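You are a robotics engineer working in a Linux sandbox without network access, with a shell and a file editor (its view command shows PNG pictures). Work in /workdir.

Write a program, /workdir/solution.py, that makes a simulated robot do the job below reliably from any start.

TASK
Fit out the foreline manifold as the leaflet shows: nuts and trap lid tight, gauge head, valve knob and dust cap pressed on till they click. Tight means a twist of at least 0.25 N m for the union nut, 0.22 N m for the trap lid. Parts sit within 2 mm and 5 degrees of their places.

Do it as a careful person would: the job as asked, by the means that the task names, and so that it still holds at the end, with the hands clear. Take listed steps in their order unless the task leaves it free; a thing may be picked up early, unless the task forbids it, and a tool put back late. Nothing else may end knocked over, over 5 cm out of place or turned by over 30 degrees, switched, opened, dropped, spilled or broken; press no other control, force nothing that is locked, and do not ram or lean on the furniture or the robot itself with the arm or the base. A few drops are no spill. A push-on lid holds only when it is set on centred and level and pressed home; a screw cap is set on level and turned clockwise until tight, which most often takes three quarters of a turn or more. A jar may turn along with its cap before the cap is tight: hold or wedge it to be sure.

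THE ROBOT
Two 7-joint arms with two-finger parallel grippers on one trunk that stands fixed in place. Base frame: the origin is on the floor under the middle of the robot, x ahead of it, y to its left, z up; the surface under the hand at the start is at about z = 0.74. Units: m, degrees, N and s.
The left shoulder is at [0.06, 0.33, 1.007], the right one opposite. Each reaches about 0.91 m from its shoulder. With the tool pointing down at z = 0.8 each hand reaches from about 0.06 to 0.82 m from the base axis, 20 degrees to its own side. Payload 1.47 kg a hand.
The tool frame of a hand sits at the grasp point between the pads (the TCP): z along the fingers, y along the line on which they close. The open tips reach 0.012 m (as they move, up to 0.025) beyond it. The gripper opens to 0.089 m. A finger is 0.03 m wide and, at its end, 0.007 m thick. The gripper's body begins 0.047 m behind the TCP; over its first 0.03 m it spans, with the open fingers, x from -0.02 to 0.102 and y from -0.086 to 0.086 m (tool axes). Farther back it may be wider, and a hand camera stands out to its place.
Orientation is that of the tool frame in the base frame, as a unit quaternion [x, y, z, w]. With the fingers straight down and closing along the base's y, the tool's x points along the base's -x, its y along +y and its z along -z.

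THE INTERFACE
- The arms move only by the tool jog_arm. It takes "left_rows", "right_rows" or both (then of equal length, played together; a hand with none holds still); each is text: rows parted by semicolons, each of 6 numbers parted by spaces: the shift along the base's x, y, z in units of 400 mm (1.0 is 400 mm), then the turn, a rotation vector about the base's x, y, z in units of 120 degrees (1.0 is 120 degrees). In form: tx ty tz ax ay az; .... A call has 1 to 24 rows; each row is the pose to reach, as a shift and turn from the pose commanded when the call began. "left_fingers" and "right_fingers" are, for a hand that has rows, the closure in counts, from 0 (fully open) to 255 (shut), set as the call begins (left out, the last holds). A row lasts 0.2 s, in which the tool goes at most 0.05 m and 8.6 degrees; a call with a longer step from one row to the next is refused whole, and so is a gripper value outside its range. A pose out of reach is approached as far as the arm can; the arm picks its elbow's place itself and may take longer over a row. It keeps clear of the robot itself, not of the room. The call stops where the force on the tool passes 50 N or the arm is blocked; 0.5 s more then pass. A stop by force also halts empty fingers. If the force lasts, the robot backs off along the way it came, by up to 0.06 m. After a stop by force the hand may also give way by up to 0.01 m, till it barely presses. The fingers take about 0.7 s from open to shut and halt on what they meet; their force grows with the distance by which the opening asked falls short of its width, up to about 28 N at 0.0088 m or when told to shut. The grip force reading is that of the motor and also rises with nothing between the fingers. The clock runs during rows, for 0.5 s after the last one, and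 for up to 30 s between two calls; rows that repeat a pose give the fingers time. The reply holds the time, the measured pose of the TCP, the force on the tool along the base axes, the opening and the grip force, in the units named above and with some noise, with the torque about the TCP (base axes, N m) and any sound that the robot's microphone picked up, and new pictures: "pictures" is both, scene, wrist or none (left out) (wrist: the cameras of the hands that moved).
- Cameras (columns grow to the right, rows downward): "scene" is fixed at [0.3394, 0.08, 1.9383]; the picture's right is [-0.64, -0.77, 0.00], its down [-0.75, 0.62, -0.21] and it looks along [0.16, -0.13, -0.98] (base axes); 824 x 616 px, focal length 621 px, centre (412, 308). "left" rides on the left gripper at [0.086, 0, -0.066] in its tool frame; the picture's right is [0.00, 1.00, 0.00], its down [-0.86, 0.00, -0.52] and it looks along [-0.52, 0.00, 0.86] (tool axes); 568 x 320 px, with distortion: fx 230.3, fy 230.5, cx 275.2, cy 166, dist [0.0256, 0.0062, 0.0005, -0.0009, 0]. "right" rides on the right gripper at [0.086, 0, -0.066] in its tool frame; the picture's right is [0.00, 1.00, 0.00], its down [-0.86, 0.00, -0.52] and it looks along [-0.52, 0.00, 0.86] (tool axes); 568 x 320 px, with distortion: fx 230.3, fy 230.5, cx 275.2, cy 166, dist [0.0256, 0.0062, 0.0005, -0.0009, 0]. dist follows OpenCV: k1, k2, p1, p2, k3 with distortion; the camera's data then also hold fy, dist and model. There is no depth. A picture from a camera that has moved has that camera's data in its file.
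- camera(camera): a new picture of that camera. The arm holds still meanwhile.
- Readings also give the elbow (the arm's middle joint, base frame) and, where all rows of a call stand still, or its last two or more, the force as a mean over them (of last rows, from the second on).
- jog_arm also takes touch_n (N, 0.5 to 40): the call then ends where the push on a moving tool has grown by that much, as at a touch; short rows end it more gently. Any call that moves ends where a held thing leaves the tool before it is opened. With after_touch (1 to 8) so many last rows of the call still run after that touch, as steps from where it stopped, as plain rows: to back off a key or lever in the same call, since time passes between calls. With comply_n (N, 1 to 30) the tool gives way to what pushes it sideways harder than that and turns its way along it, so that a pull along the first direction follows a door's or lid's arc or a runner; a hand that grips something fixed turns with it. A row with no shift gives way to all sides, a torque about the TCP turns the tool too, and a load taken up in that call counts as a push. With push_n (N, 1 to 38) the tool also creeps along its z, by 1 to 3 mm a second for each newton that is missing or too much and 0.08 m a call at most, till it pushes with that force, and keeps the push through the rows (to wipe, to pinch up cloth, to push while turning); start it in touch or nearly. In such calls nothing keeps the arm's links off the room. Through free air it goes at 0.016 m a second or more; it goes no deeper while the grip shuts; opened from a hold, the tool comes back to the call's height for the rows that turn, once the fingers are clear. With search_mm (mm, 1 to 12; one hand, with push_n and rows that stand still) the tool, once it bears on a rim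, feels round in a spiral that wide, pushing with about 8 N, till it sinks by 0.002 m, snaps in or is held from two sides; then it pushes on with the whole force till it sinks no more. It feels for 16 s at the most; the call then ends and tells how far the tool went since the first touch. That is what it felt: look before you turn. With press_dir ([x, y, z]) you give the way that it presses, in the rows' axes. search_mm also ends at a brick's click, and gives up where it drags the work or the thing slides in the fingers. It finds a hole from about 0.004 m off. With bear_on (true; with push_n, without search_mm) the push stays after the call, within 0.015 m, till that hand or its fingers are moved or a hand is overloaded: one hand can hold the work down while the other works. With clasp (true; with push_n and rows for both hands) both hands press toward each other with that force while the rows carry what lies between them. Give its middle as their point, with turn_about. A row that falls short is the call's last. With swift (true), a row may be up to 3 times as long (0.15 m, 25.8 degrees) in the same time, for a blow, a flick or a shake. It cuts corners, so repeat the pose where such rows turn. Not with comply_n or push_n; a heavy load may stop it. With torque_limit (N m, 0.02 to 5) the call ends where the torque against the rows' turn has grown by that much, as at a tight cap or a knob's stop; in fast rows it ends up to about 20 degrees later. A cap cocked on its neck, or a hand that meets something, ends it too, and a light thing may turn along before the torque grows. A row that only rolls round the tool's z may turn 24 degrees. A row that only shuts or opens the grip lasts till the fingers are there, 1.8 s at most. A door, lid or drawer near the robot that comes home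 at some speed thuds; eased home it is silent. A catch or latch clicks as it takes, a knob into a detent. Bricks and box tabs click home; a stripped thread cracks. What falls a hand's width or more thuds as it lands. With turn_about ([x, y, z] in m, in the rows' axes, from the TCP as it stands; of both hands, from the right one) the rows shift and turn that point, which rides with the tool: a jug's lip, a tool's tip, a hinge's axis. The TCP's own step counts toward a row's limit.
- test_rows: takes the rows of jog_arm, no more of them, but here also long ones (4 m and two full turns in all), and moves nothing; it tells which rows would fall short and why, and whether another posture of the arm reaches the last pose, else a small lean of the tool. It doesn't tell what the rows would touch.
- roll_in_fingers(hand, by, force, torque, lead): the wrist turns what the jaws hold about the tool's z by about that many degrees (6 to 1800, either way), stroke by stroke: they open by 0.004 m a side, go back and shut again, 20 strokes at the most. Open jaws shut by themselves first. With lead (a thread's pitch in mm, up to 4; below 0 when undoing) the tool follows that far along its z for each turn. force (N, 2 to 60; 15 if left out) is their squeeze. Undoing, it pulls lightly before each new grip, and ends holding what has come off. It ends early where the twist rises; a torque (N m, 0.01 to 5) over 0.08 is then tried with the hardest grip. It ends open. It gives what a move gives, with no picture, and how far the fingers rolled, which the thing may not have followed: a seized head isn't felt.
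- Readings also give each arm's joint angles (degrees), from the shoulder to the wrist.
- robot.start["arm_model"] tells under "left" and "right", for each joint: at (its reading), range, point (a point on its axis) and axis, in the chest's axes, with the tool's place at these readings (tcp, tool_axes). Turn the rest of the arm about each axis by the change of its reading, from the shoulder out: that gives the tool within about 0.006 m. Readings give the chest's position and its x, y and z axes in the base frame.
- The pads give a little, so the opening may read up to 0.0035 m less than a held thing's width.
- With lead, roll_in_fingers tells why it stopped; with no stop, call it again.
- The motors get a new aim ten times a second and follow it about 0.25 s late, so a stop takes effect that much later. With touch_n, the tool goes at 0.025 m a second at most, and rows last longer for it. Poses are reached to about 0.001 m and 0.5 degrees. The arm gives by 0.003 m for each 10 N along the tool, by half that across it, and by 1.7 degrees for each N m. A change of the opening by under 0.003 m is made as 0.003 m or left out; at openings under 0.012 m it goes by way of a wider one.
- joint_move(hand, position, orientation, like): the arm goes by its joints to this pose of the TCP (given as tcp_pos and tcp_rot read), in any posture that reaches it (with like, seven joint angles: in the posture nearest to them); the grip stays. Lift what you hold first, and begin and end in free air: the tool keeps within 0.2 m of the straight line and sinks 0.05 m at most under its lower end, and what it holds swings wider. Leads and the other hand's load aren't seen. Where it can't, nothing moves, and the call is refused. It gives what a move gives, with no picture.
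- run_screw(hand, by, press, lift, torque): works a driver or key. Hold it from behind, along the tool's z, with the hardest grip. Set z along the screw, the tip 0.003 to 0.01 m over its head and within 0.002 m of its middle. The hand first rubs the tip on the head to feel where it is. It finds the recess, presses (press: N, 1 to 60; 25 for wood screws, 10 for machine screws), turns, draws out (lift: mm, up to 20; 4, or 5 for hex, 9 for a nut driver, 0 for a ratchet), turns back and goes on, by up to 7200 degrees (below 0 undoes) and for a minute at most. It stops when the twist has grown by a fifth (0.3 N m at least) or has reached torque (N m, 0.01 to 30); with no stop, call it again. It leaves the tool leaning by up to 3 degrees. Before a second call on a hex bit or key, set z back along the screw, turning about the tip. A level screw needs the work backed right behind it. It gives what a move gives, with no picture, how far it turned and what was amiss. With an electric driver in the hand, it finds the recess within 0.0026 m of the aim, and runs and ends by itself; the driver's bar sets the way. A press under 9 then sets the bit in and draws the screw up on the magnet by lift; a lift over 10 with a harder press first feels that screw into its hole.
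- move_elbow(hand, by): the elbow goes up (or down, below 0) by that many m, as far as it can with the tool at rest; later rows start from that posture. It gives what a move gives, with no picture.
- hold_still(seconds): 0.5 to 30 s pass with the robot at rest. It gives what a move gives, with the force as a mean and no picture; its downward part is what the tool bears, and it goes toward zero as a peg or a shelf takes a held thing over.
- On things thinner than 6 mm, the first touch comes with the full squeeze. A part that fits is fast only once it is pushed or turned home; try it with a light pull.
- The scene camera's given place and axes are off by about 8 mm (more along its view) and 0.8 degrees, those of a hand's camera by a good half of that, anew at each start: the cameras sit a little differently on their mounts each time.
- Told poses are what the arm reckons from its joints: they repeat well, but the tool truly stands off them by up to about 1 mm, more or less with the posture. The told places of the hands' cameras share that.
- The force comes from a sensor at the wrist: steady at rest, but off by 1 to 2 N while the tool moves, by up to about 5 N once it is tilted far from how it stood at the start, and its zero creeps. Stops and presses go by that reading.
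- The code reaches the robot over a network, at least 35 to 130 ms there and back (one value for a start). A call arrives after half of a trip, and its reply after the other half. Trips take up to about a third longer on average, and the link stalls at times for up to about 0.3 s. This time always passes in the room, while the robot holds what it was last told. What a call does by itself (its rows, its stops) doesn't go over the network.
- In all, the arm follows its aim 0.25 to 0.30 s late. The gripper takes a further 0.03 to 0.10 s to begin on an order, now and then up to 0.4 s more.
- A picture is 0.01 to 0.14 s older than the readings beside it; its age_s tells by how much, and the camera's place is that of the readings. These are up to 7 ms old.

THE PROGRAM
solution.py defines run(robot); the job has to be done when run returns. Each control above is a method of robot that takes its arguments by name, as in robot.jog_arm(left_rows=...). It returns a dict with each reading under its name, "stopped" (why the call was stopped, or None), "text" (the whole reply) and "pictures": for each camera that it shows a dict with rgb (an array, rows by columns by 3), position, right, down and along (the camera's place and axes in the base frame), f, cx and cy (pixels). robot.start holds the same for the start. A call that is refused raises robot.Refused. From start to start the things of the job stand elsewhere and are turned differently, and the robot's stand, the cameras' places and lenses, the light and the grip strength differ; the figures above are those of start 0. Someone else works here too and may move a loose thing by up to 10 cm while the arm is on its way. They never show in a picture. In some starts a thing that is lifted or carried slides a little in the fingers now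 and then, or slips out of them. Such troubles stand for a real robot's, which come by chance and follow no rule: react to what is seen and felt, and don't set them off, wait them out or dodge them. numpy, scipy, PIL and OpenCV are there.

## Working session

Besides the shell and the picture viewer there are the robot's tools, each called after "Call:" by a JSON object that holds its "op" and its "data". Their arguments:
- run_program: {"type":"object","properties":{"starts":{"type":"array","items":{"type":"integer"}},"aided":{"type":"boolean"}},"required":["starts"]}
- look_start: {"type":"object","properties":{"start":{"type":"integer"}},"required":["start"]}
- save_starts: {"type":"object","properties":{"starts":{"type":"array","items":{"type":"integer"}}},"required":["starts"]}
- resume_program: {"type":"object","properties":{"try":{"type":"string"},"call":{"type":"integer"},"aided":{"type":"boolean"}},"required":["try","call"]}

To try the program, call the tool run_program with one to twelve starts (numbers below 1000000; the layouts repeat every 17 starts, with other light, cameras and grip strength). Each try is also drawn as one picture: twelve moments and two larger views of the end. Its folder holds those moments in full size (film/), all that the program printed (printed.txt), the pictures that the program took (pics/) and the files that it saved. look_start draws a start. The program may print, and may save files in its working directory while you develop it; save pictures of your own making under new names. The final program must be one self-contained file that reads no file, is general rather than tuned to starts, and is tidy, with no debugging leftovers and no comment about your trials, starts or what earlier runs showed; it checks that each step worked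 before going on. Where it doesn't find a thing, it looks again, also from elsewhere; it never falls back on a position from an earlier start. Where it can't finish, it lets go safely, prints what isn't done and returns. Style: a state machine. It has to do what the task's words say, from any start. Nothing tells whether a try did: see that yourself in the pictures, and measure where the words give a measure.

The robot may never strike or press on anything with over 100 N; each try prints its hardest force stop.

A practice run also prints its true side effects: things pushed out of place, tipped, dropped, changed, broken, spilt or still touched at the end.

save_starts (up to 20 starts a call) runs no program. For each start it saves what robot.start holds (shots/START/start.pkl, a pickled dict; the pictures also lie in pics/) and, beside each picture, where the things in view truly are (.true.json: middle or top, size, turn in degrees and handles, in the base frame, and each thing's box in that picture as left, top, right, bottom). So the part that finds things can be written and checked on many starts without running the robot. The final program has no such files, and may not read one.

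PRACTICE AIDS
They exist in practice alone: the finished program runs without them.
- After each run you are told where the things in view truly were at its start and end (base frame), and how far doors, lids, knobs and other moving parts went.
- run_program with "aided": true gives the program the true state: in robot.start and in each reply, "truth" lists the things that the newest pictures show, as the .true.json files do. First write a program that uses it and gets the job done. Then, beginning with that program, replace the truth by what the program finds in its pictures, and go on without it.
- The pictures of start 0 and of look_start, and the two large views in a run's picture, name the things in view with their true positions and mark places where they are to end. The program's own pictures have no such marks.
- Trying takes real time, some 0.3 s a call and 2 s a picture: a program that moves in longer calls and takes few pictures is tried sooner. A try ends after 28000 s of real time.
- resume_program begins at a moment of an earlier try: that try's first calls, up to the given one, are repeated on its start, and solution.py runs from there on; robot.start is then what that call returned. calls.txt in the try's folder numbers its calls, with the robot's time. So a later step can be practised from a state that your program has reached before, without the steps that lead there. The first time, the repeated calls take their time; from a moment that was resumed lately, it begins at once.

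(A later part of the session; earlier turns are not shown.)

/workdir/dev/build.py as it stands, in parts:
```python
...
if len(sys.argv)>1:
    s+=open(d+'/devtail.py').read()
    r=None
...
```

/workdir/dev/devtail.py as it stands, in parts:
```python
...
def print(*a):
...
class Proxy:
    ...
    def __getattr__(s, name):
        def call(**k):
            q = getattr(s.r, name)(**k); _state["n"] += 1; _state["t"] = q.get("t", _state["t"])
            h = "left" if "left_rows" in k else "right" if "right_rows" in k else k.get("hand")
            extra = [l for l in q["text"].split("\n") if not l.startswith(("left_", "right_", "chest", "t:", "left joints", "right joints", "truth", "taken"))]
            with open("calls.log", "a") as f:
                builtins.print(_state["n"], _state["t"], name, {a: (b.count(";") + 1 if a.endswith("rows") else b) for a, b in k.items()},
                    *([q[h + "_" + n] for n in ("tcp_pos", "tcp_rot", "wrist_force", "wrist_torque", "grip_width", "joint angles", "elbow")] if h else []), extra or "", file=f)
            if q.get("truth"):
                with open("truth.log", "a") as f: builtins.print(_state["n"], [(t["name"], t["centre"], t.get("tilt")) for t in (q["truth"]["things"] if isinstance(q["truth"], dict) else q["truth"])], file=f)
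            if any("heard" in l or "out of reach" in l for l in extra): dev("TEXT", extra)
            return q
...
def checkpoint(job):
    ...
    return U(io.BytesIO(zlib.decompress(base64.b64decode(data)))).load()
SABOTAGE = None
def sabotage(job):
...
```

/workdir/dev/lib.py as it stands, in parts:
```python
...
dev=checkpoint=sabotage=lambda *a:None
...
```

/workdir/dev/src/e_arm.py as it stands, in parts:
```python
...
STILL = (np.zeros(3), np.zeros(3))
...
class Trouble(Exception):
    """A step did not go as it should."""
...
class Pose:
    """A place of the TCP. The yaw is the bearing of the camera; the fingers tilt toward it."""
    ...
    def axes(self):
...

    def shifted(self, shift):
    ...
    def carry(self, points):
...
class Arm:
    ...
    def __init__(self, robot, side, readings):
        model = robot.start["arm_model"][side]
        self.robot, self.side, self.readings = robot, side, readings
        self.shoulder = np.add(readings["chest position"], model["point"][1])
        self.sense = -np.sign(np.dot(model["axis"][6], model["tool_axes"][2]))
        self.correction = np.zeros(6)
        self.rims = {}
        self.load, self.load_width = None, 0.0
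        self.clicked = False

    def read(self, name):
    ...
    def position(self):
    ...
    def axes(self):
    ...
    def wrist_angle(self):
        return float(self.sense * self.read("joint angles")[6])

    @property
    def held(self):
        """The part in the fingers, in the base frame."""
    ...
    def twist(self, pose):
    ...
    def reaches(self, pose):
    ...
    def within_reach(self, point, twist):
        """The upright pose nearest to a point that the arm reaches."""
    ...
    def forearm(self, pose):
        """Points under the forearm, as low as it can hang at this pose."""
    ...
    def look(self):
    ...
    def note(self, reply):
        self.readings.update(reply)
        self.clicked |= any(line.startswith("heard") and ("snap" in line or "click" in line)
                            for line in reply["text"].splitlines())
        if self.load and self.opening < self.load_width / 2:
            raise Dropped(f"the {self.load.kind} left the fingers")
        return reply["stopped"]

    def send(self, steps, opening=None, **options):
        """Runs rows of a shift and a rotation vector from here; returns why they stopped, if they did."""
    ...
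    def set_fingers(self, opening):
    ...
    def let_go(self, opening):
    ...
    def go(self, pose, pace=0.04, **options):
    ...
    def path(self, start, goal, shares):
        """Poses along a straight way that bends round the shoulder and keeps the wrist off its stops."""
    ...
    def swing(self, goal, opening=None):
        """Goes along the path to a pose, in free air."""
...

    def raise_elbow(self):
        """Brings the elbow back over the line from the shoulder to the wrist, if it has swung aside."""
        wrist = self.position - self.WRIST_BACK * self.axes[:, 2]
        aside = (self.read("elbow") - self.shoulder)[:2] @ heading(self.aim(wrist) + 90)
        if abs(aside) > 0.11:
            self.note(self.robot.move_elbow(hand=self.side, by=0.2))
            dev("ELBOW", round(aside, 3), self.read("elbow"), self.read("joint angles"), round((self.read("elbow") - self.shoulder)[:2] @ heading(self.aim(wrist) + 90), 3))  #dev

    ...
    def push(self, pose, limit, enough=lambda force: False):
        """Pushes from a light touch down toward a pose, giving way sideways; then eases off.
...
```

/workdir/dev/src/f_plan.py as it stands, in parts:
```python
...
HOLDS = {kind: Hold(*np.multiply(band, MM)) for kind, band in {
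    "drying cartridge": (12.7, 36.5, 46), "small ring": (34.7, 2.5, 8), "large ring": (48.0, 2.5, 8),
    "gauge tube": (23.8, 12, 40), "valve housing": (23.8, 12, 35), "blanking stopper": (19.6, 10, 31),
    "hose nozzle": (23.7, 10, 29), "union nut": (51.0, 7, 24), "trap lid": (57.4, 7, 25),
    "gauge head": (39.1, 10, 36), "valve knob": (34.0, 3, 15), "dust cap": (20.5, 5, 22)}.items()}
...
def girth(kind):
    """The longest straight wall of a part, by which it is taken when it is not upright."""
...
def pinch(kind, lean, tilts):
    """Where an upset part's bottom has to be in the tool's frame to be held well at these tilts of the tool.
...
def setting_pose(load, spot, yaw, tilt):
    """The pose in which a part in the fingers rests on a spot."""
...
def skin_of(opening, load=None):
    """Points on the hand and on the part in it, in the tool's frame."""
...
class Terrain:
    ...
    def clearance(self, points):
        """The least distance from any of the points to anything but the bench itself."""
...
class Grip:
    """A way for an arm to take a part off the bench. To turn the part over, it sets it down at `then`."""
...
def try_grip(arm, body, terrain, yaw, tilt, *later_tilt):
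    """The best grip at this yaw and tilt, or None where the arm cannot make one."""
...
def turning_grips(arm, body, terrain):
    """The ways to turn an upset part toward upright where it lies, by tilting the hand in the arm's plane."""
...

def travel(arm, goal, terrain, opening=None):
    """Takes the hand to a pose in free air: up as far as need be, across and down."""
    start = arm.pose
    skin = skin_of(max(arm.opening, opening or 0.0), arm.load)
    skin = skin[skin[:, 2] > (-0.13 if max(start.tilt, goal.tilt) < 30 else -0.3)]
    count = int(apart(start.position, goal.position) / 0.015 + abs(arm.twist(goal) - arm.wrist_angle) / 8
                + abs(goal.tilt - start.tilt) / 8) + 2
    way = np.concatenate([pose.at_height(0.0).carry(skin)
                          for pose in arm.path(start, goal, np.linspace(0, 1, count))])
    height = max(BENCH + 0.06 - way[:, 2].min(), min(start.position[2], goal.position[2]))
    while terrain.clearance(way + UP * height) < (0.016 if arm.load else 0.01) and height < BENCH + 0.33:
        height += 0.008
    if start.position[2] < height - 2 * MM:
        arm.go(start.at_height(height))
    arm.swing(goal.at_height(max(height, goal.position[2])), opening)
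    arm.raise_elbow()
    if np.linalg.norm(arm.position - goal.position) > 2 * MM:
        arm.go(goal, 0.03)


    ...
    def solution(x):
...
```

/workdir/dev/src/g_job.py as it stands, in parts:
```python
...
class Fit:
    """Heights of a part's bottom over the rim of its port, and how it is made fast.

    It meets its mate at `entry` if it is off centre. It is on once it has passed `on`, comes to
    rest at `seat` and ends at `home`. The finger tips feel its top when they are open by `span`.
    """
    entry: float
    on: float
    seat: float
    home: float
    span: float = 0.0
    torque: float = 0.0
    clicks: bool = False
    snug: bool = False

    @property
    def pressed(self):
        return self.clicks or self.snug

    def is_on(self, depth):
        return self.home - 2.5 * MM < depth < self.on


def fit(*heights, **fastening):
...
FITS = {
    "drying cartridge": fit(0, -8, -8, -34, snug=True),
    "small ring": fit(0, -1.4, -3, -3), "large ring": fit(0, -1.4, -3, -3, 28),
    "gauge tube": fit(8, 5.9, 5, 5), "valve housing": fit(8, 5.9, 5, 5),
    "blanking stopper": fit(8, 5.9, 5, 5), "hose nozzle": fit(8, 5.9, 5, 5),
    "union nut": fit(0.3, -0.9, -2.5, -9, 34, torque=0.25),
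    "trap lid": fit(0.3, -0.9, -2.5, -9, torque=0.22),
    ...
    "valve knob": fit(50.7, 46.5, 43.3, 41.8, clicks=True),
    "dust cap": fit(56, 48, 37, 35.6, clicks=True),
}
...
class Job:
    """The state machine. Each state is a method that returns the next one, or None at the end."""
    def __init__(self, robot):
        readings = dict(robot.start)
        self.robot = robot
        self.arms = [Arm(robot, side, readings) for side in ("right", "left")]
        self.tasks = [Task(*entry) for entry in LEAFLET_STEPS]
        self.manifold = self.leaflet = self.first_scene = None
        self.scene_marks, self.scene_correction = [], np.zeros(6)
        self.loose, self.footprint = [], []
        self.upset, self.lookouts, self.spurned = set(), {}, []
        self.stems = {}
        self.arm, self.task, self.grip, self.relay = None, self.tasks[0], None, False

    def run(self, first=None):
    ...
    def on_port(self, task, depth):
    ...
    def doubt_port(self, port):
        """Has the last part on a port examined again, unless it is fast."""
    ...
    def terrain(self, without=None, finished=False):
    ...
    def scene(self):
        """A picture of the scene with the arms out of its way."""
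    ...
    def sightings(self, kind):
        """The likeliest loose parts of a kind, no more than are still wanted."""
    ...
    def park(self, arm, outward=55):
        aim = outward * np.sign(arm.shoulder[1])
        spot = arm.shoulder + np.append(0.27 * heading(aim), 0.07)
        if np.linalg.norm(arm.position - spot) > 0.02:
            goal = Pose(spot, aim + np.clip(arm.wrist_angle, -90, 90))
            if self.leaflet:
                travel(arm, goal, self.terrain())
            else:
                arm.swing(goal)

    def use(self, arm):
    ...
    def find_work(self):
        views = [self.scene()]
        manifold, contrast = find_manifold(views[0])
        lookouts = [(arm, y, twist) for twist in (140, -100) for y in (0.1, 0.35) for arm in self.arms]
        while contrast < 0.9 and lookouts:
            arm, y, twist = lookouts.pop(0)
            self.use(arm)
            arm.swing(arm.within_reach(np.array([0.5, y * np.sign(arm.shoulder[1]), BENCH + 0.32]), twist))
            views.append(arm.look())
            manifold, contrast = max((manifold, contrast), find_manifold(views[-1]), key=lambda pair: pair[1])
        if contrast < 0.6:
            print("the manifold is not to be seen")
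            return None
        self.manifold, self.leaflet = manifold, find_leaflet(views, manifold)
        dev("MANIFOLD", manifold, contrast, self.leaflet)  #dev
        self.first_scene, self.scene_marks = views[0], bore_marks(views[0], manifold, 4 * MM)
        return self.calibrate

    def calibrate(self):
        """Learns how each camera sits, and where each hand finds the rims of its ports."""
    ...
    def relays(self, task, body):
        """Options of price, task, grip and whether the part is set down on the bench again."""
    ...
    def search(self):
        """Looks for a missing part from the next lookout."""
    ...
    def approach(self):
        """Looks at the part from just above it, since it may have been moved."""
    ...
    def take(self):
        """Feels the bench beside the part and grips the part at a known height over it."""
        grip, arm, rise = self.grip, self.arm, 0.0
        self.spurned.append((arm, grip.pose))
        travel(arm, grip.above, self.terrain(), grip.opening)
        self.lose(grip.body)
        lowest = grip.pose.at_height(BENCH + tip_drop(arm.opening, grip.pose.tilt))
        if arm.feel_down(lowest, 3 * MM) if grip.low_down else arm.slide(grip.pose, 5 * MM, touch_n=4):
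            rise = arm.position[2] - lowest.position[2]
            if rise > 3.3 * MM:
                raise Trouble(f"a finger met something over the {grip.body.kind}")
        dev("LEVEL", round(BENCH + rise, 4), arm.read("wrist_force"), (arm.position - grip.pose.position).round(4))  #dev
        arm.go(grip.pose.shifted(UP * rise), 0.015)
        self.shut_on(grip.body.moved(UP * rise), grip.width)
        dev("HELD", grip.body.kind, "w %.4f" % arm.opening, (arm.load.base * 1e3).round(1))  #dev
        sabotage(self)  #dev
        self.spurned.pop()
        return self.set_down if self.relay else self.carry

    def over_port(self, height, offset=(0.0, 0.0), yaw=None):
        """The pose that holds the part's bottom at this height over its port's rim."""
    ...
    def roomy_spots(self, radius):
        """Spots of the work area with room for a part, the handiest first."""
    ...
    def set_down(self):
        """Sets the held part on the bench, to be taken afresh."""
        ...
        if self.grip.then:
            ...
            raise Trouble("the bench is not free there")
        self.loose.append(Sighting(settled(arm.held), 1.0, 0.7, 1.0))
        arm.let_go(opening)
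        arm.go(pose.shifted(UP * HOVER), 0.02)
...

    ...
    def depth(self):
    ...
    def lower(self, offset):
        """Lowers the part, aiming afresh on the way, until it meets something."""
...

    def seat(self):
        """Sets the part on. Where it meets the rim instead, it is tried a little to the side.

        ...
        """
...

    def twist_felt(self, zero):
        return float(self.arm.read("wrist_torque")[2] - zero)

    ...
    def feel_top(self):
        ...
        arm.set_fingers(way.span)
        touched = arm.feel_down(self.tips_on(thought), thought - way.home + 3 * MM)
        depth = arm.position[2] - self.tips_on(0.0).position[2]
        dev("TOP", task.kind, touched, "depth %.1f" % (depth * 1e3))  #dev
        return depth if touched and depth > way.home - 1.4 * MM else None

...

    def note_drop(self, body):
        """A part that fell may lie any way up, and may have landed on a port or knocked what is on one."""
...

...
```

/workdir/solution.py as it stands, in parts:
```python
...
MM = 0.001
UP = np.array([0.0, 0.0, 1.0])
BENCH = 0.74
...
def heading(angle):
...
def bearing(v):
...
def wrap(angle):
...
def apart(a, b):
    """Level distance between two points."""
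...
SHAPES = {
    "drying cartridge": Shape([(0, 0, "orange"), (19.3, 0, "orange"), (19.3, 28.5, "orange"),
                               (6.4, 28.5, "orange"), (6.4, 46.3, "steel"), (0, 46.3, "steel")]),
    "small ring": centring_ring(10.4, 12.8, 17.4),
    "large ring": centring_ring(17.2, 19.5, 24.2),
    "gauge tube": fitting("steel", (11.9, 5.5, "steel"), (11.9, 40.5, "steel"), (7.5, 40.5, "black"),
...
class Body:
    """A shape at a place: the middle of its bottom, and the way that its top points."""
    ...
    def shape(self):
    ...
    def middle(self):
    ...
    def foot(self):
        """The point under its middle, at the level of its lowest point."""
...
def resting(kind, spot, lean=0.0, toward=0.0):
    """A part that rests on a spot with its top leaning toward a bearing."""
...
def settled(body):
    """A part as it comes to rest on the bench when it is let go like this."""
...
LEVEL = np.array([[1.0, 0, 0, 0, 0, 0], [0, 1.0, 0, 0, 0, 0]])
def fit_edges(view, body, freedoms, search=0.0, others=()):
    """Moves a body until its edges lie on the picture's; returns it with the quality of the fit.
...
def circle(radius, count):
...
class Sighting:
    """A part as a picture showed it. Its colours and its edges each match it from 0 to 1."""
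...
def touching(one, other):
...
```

```bash
cd /workdir/dev; python - <<'E'
import re
def sub(f,a,b,n=1):
    s=open(f).read(); assert s.count(a)>=1,(f,a); open(f,'w').write(s.replace(a,b) if n==0 else s.replace(a,b,n))
e='src/e_arm.py'
sub(e,'''        self.sense = -np.sign(np.dot(model["axis"][6], model["tool_axes"][2]))
''','''        self.shoulder_sense = np.sign(model["axis"][0][2])
        self.wrist_sense = -np.sign(np.dot(model["axis"][6], model["tool_axes"][2]))
''')
sub(e,'float(self.sense * self.read("joint angles")[6])\n','''float(self.wrist_sense * self.read("joint angles")[6])

    @property
    def contorted(self):
        """Whether the shoulder has turned away from the hand: the told poses are then off by millimetres."""
        _, lift, roll = np.abs(self.read("joint angles")[:3])
        return roll > 65 and lift > 22
''')
sub(e,'''        if self.load and self.opening < self.load_width / 2:
''','''        if self.load and (self.opening < self.load_width / 2 or "left the tool" in (reply["stopped"] or "")):
''')
sub(e,'''    def raise_elbow(self):''','''    def lofty(self, pose):
        """A pose high over the bench that has the aim and the twist of another."""
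        aim = self.aim(pose.position)
        return Pose(self.shoulder + np.append(0.47 * heading(aim), 0.04), aim + self.twist(pose))

    def jump(self, pose):
        """Goes by its joints from one high pose to another, and ends with its links in one upright plane."""
        like = [self.shoulder_sense * self.aim(pose.position), 0, 0, 110, 0, 75, self.wrist_sense * self.twist(pose)]
        self.note(self.robot.joint_move(hand=self.side, position=pose.position.tolist(), like=like,
                                        orientation=Rotation.from_matrix(pose.axes).as_quat().tolist()))
        dev("JUMP", self.side, self.read("joint angles"), (self.position - pose.position).round(4))  #dev

    def raise_elbow(self):''')
sub(e,'''        self.clicked = False
''','''        self.clicked = self.parked = False
''')
f='src/f_plan.py'
sub(f,'''def travel(arm, goal, terrain, opening=None):
    """Takes the hand to a pose in free air: up as far as need be, across and down."""
''','''def cross_over(arm, goal, terrain, opening=None):
    """Takes the hand up as far as need be, and across to over a pose."""
''')
sub(f,'''    arm.raise_elbow()
    if np.linalg.norm''','''

def travel(arm, goal, terrain, opening=None):
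    """Takes the hand to a pose in free air, in the arm's plain posture."""
    if not arm.parked and not arm.contorted:
        cross_over(arm, goal, terrain, opening)
    if arm.parked or arm.contorted:
        if not arm.parked:
            cross_over(arm, arm.lofty(arm.pose), terrain)
        arm.jump(arm.lofty(goal))
        arm.parked = False
        cross_over(arm, goal, terrain, opening)
    arm.raise_elbow()
    if np.linalg.norm''')
g='src/g_job.py'
sub(g,'''        aim = outward * np.sign(arm.shoulder[1])
        spot = arm.shoulder + np.append(0.27 * heading(aim), 0.07)
        if np.linalg.norm(arm.position - spot) > 0.02:
            goal = Pose(spot, aim + np.clip(arm.wrist_angle, -90, 90))
            if self.leaflet:
                travel(arm, goal, self.terrain())
            else:
                arm.swing(goal)
''','''        aim = outward * np.sign(arm.shoulder[1])
        spot = arm.shoulder + np.append(0.27 * heading(aim), 0.07)
        if np.linalg.norm(arm.position - spot) > 0.02:
            if self.leaflet and not arm.parked:
                cross_over(arm, arm.lofty(arm.pose), self.terrain())
            arm.jump(Pose(spot, aim + np.clip(arm.wrist_angle, -90, 90)))
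        arm.parked = True
''')
sub(g,'''            arm.swing(arm.within_reach(np.array([0.5, y * np.sign(arm.shoulder[1]), BENCH + 0.32]), twist))
''','''            arm.parked = False
            arm.jump(arm.within_reach(np.array([0.5, y * np.sign(arm.shoulder[1]), BENCH + 0.32]), twist))
''')
# seat
a=open(g).read(); i=a.index('    def seat(self):'); j=a.index('    def twist_felt')
a=a[:i]+'''    def goes_on(self, offset):
        """Tries to set the part on at an offset.

        Only over a mate that is clamped does the hand feel round for the way in: it would drag a loose one.
        """
        arm, way = self.arm, FITS[self.task.kind]
        self.lower(offset)
        dev("SEAT", self.task.kind, (offset * 1e3).round(1), "depth %.1f" % (self.depth() * 1e3), ((arm.held.base - arm.rims[self.task.port])[:2] * 1e3).round(2))  #dev
        if way.pressed and way.on <= self.depth() < way.entry + 0.015:
            if way.snug:
                arm.push(self.over_port(way.home, offset), 17)
            else:
                outcome = arm.send([STILL] * 2, push_n=12, search_mm=3)
                dev("FELT", "depth %.1f" % (self.depth() * 1e3), ((arm.held.base - arm.rims[self.task.port])[:2] * 1e3).round(2), outcome)  #dev
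                return "sank" in (outcome or "") or arm.clicked
        return way.is_on(self.depth())

    def seat(self):
        """Sets the part on. One that stops too high has mostly slid in the fingers, and is taken afresh.

        If it had not slid, it is tried a little to each side the next time.
        """
        arm, task, way = self.arm, self.task, FITS[self.task.kind]
        arm.clicked, offsets = False, [np.zeros(3)]
        if task.misfits and not way.clicks:
            offsets += list(circle(0.9 * MM, 4) if task.misfits % 2 else circle(1.6 * MM, 6))
        for offset in offsets:
            if self.goes_on(offset[:2]):
                task.body = self.on_port(task, min(self.depth(), way.entry) if way.pressed else way.seat)
                self.upset.discard(task.kind)
                arm.let_go(HOLDS[task.kind].width + 0.011)
                return self.screw if way.torque else self.press if way.pressed else self.check
            if not way.on <= self.depth() < way.entry + 2 * MM or way.clicks:
                break
            arm.go(self.over_port(way.entry + 4 * MM, offset[:2]), 5 * MM)
        self.misfit = True
        raise Trouble(f"the {task} does not go on")

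'''+a[j:]
open(g,'w').write(a)
sub(g,'''        self.loose.append(Sighting(settled(arm.held), 1.0, 0.7, 1.0))
''','''        if self.misfit and arm.held.foot[2] < self.level + 1.2 * MM:
            self.note_misfit()
        self.misfit = False
        self.loose.append(Sighting(settled(arm.held), 1.0, 0.7, 1.0))
''')
sub(g,'''    def note_drop(self, body):''','''    def note_misfit(self):
        """A part that sat well in the fingers did not go on: it may be upside down, or its mate amiss."""
        self.task.misfits += 1
        self.upset.add(self.task.kind)
        if self.task.misfits > 1:
            self.doubt_port(self.task.port)

    def note_drop(self, body):''')
sub(g,'''        self.arm, self.task, self.grip, self.relay = None, self.tasks[0], None, False
''','''        self.arm, self.task, self.grip = None, self.tasks[0], None
        self.level, self.relay, self.misfit = BENCH, False, False
''')
sub(g,'''        self.spurned.pop()
''','''        self.spurned.pop()
        self.level, self.misfit = BENCH + rise, False
''')
# feel_top
sub(g,'''thought - way.home + 3 * MM)''','''thought - way.home + way.slack + 3 * MM)''')
sub(g,'''depth > way.home - 1.4 * MM else None''','''depth > way.home - way.slack else None''')
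sub(g,'''    span: float = 0.0
''','''    span: float = 0.0
    slack: float = 3 * MM
''')
sub(g,'''    rest at `seat` and ends at `home`. The finger tips feel its top when they are open by `span`.
''','''    rest at `seat` and ends at `home`. The finger tips feel its top when they are open by `span`;
    if they get deeper than its top by more than `slack`, it is not there.
''')
sub(g,'fit(0.3, -0.9, -2.5, -9, 34, torque=0.25)','fit(0.3, -0.9, -2.5, -9, 34, 2.2, torque=0.25)')
sub(g,'fit(56, 48, 37, 35.6, clicks=True)','fit(56, 48, 37, 35.6, 0, 1.2, clicks=True)')
sub('devtail.py','''            q = getattr(s.r, name)(**k);''','''            if time.time() - _state.setdefault("t0", time.time()) > LIMIT: raise RuntimeError("dev time limit")
            q = getattr(s.r, name)(**k);''')
sub('devtail.py','SABOTAGE = None','SABOTAGE = None; LIMIT = 2700')
E
cat > e10.py <<'E'
NAMES={'small centring ring':'small ring','large centring ring':'large ring'}
GROUPS=[("union nut","gauge tube","dust cap"),("valve knob","hose nozzle","drying cartridge"),("gauge head","valve housing","union nut"),("trap lid","blanking stopper","valve knob")]
def things(q):
    t=q.get("truth") or []; return t["things"] if isinstance(t,dict) else t
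def run(robot):
    robot=Proxy(robot); job=Job(robot); R=job.arms[0].readings; out=[]
    job.find_work(); job.calibrate(); checkpoint(job)
    seed=int(abs(robot.start["right_tcp_pos"][2]*1e4)); rng=np.random.default_rng(seed)
    key=tuple(float(v) for v in np.round(robot.start["pictures"]["scene"]["position"],3))
    def true(body):
        c=[t for t in things(R) if t["name"]==body.kind]
        return min(c,key=lambda t:apart(t["centre"],body.middle)) if c else None
    def refresh(body,arm):
        """look from above; take truth position, refine by edges"""
        travel(arm,Pose(body.foot+UP*0.1,arm.aim(body.foot)),job.terrain(),0.08); v=arm.look(); t=true(body)
        dev("TRUE",body.kind,t,"thought",body.middle.round(4),round(body.lean),round(bearing(body.axis)))
        if t is None: raise Trouble("gone")
        lean=min([0,*body.shape.rests],key=lambda r:abs(r-t["tilt"]))
        off=np.zeros(3); cands=[]
        for d in (range(-60,61,10) if 0<lean<180 else [0]):
            b=resting(body.kind,np.append(t["centre"][:2],BENCH),lean,bearing(body.axis)+d)
            fr=np.concatenate([LEVEL*2*MM,[[0,0,0,0,0,0.1]]]) if b.lying else LEVEL*2*MM
            b,q=fit_edges(v,b,fr,5*MM); cands.append((q-abs(d)/1000,b))
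        q,b=max(cands,key=lambda c:c[0]); job.loose=[s for s in job.loose if not touching(s.body,body) and not touching(s.body,b)]+[Sighting(b,1,0.7,1)]
        dev("DATA",_state["n"],b.kind,b.foot[:2].round(4).tolist(),lean,round(bearing(b.axis),1),round(q,2),t["tilt"]); return b
    def pictures(b,arm):
        tag=lambda:dev("DATA",_state["n"],b.kind,b.foot[:2].round(4).tolist(),round(b.lean),round(bearing(b.axis),1),0,0)
        for tw in (100,-70):
            travel(arm,Pose(b.foot+UP*0.08,arm.aim(b.foot)+tw+rng.uniform(-30,30)),job.terrain(),0.07); arm.look(); tag()
        for tw in (-130,0,130):
            travel(arm,arm.within_reach(b.foot+np.append(heading(rng.uniform(0,360))*rng.uniform(0.02,0.1),0.19),tw),job.terrain(),0.085); arm.look(); tag()
        job.scene(); tag()
    def turn(b,arm,sense):
        """sense +1 = away from upright"""
        aim=arm.aim(b.middle); opts=[]
        for s in (1,-1):
            yaw=bearing(s*b.axis) if b.lying else aim
            if abs(wrap(yaw-aim))>35: continue
            for least in (-30,-25):
                tl=(least,least+90)[::s*-sense if b.lying else s]
                if b.upright:
                    base=pinch(b.kind,0,tl)
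                    if base is None: continue
                    pose=Pose(b.base,yaw,tl[0]); g=Grip(arm,b,pose.shifted(-pose.axes@base),girth(b.kind).width,2*b.shape.radius+0.016)
                    g.then=setting_pose(Body(b.kind,base,b.axis@pose.axes),b.foot,yaw,tl[1]); T=job.terrain(b)
                    g.clearance=min(T.clearance(np.concatenate([p.carry(skin_of(g.opening)),arm.forearm(p)])) for p in (g.pose,g.then)); g.cost=-g.clearance
                    if g.clearance>3*MM and all(arm.reaches(p.shifted(UP*r)) for p in (g.pose,g.then) for r in (0,0.08)): opts.append(g)
                else:
                    g=try_grip(arm,b,job.terrain(b),yaw,*tl)
                    if g: opts.append(g)
        if sense<0: opts=turning_grips(arm,b,job.terrain(b)) or opts
        if not opts: raise Trouble("no turning grip")
        job.grip=g=min(opts,key=lambda g:g.cost); job.relay=True; dev("TURNING",b.kind,round(b.lean),g.pose.tilt,g.then.tilt,round(g.clearance*1e3))
        job.take(); job.set_down(); return refresh(job.loose[-1].body,arm)
    for kind in GROUPS[STARTS[key]%4]:
        try:
            job.task=[t for t in job.tasks if t.kind==kind][0]
            for attempt in range(3):
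                body=job.sightings(kind)[0]; _,_,job.grip,job.relay=min(job.relays(job.task,body),key=lambda o:o[0])
                try:
                    if job.approach()==job.take: break
                except Trouble:
                    while not job.sightings(kind): job.search()
            job.take(); arm=job.arm; T=job.terrain(); best=None
            for spot in job.roomy_spots(0.03):
                if 0.45<apart(spot,arm.shoulder)<0.68:
                    c=min(T.clearance(np.concatenate([p.carry(skin_of(0.07)),arm.forearm(p)])) for p in [Pose(spot+UP*0.024,arm.aim(spot),t) for t in (60,-30,0)])
                    if all(arm.reaches(Pose(spot+UP*z,arm.aim(spot),t)) for z in (0.02,0.1) for t in (60,-30,job.grip.pose.tilt)) and (best is None or c>best[0]): best=c,spot
                    if best and best[0]>0.014: break
            if best is None: dev("NOSPOT"); job.set_down(); continue
            dev("SPOT",best); job.free_pose=lambda:setting_pose(arm.load,best[1],arm.aim(best[1]),job.grip.pose.tilt)
            job.set_down(); del job.free_pose
            b=refresh(job.loose[-1].body,arm); b=turn(b,arm,1); pictures(b,arm); b=refresh(b,arm)
            if kind in ("union nut","valve knob","gauge head","trap lid","dust cap","blanking stopper") and b.lean<170:
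                b=turn(b,arm,1); pictures(b,arm); b=refresh(b,arm)
            for _ in range(3):
                if b.lean>5: b=turn(b,arm,-1)
            out.append("%s %d"%(kind,b.lean))
        except (Trouble,robot.Refused,IndexError,ValueError) as e:
            dev("FAIL",kind,traceback.format_exc()[-400:]); out.append("%s: %s"%(kind,str(e)[:40])); job.__dict__.pop("free_pose",None)
            if job.arm.load: job.arm.let_go(0.08)
            job.arm.set_fingers(0.08)
    builtins.print(out)
E
cat > mkexp2.py <<'E'
import glob,sys,pickle,numpy as np
s=''.join(open(f).read() for f in sorted(glob.glob('src/*.py')))+open('devtail.py').read()+open(sys.argv[1]).read(); S={}
for st in sys.argv[2:]:
    d=pickle.load(open(f'../shots/{st}/start.pkl','rb')); S[tuple(float(v) for v in np.round(d['pictures']['scene']['position'],3))]=int(st)
s+='STARTS=%r\n'%S; compile(s,'s','exec'); open('../solution.py','w').write(s)
E
python mkexp2.py e10.py 34 35 36 37 38 39 40 41 42 43 44 45; python - <<'E'
import sys; sys.path.insert(0,'/workdir/dev')
from lib import *
for k in HOLDS:
    if 'ring' not in k: print(k,SHAPES[k].rests,[None if pinch(k,0,t) is None else (pinch(k,0,t)*1e3).round(0).tolist() for t in ((60,-30),(-30,60))])
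E
```

```text
drying cartridge [90, 126, 180] [[-17.0, 0.0, 24.0], [8.0, 0.0, 30.0]]
gauge tube [103, 180] [[-23.0, 0.0, 27.0], [11.0, 0.0, 36.0]]
valve housing [105] [[-23.0, 0.0, 27.0], [10.0, 0.0, 37.0]]
blanking stopper [111, 180] [[-23.0, 0.0, 28.0], [10.0, 0.0, 37.0]]
hose nozzle [106, 180] [[-22.0, 0.0, 29.0], [12.0, 0.0, 36.0]]
union nut [90, 180] [[-17.0, 0.0, 22.0], [14.0, 0.0, 26.0]]
trap lid [90, 129, 180] [[-18.0, 0.0, 21.0], [14.0, 0.0, 24.0]]
gauge head [90, 180] [[-19.0, 0.0, 24.0], [8.0, 0.0, 31.0]]
valve knob [90, 180] [[-17.0, 0.0, 26.0], [6.0, 0.0, 33.0]]
dust cap [90, 180] [[-14.0, 0.0, 33.0], [1.0, 0.0, 36.0]]
```

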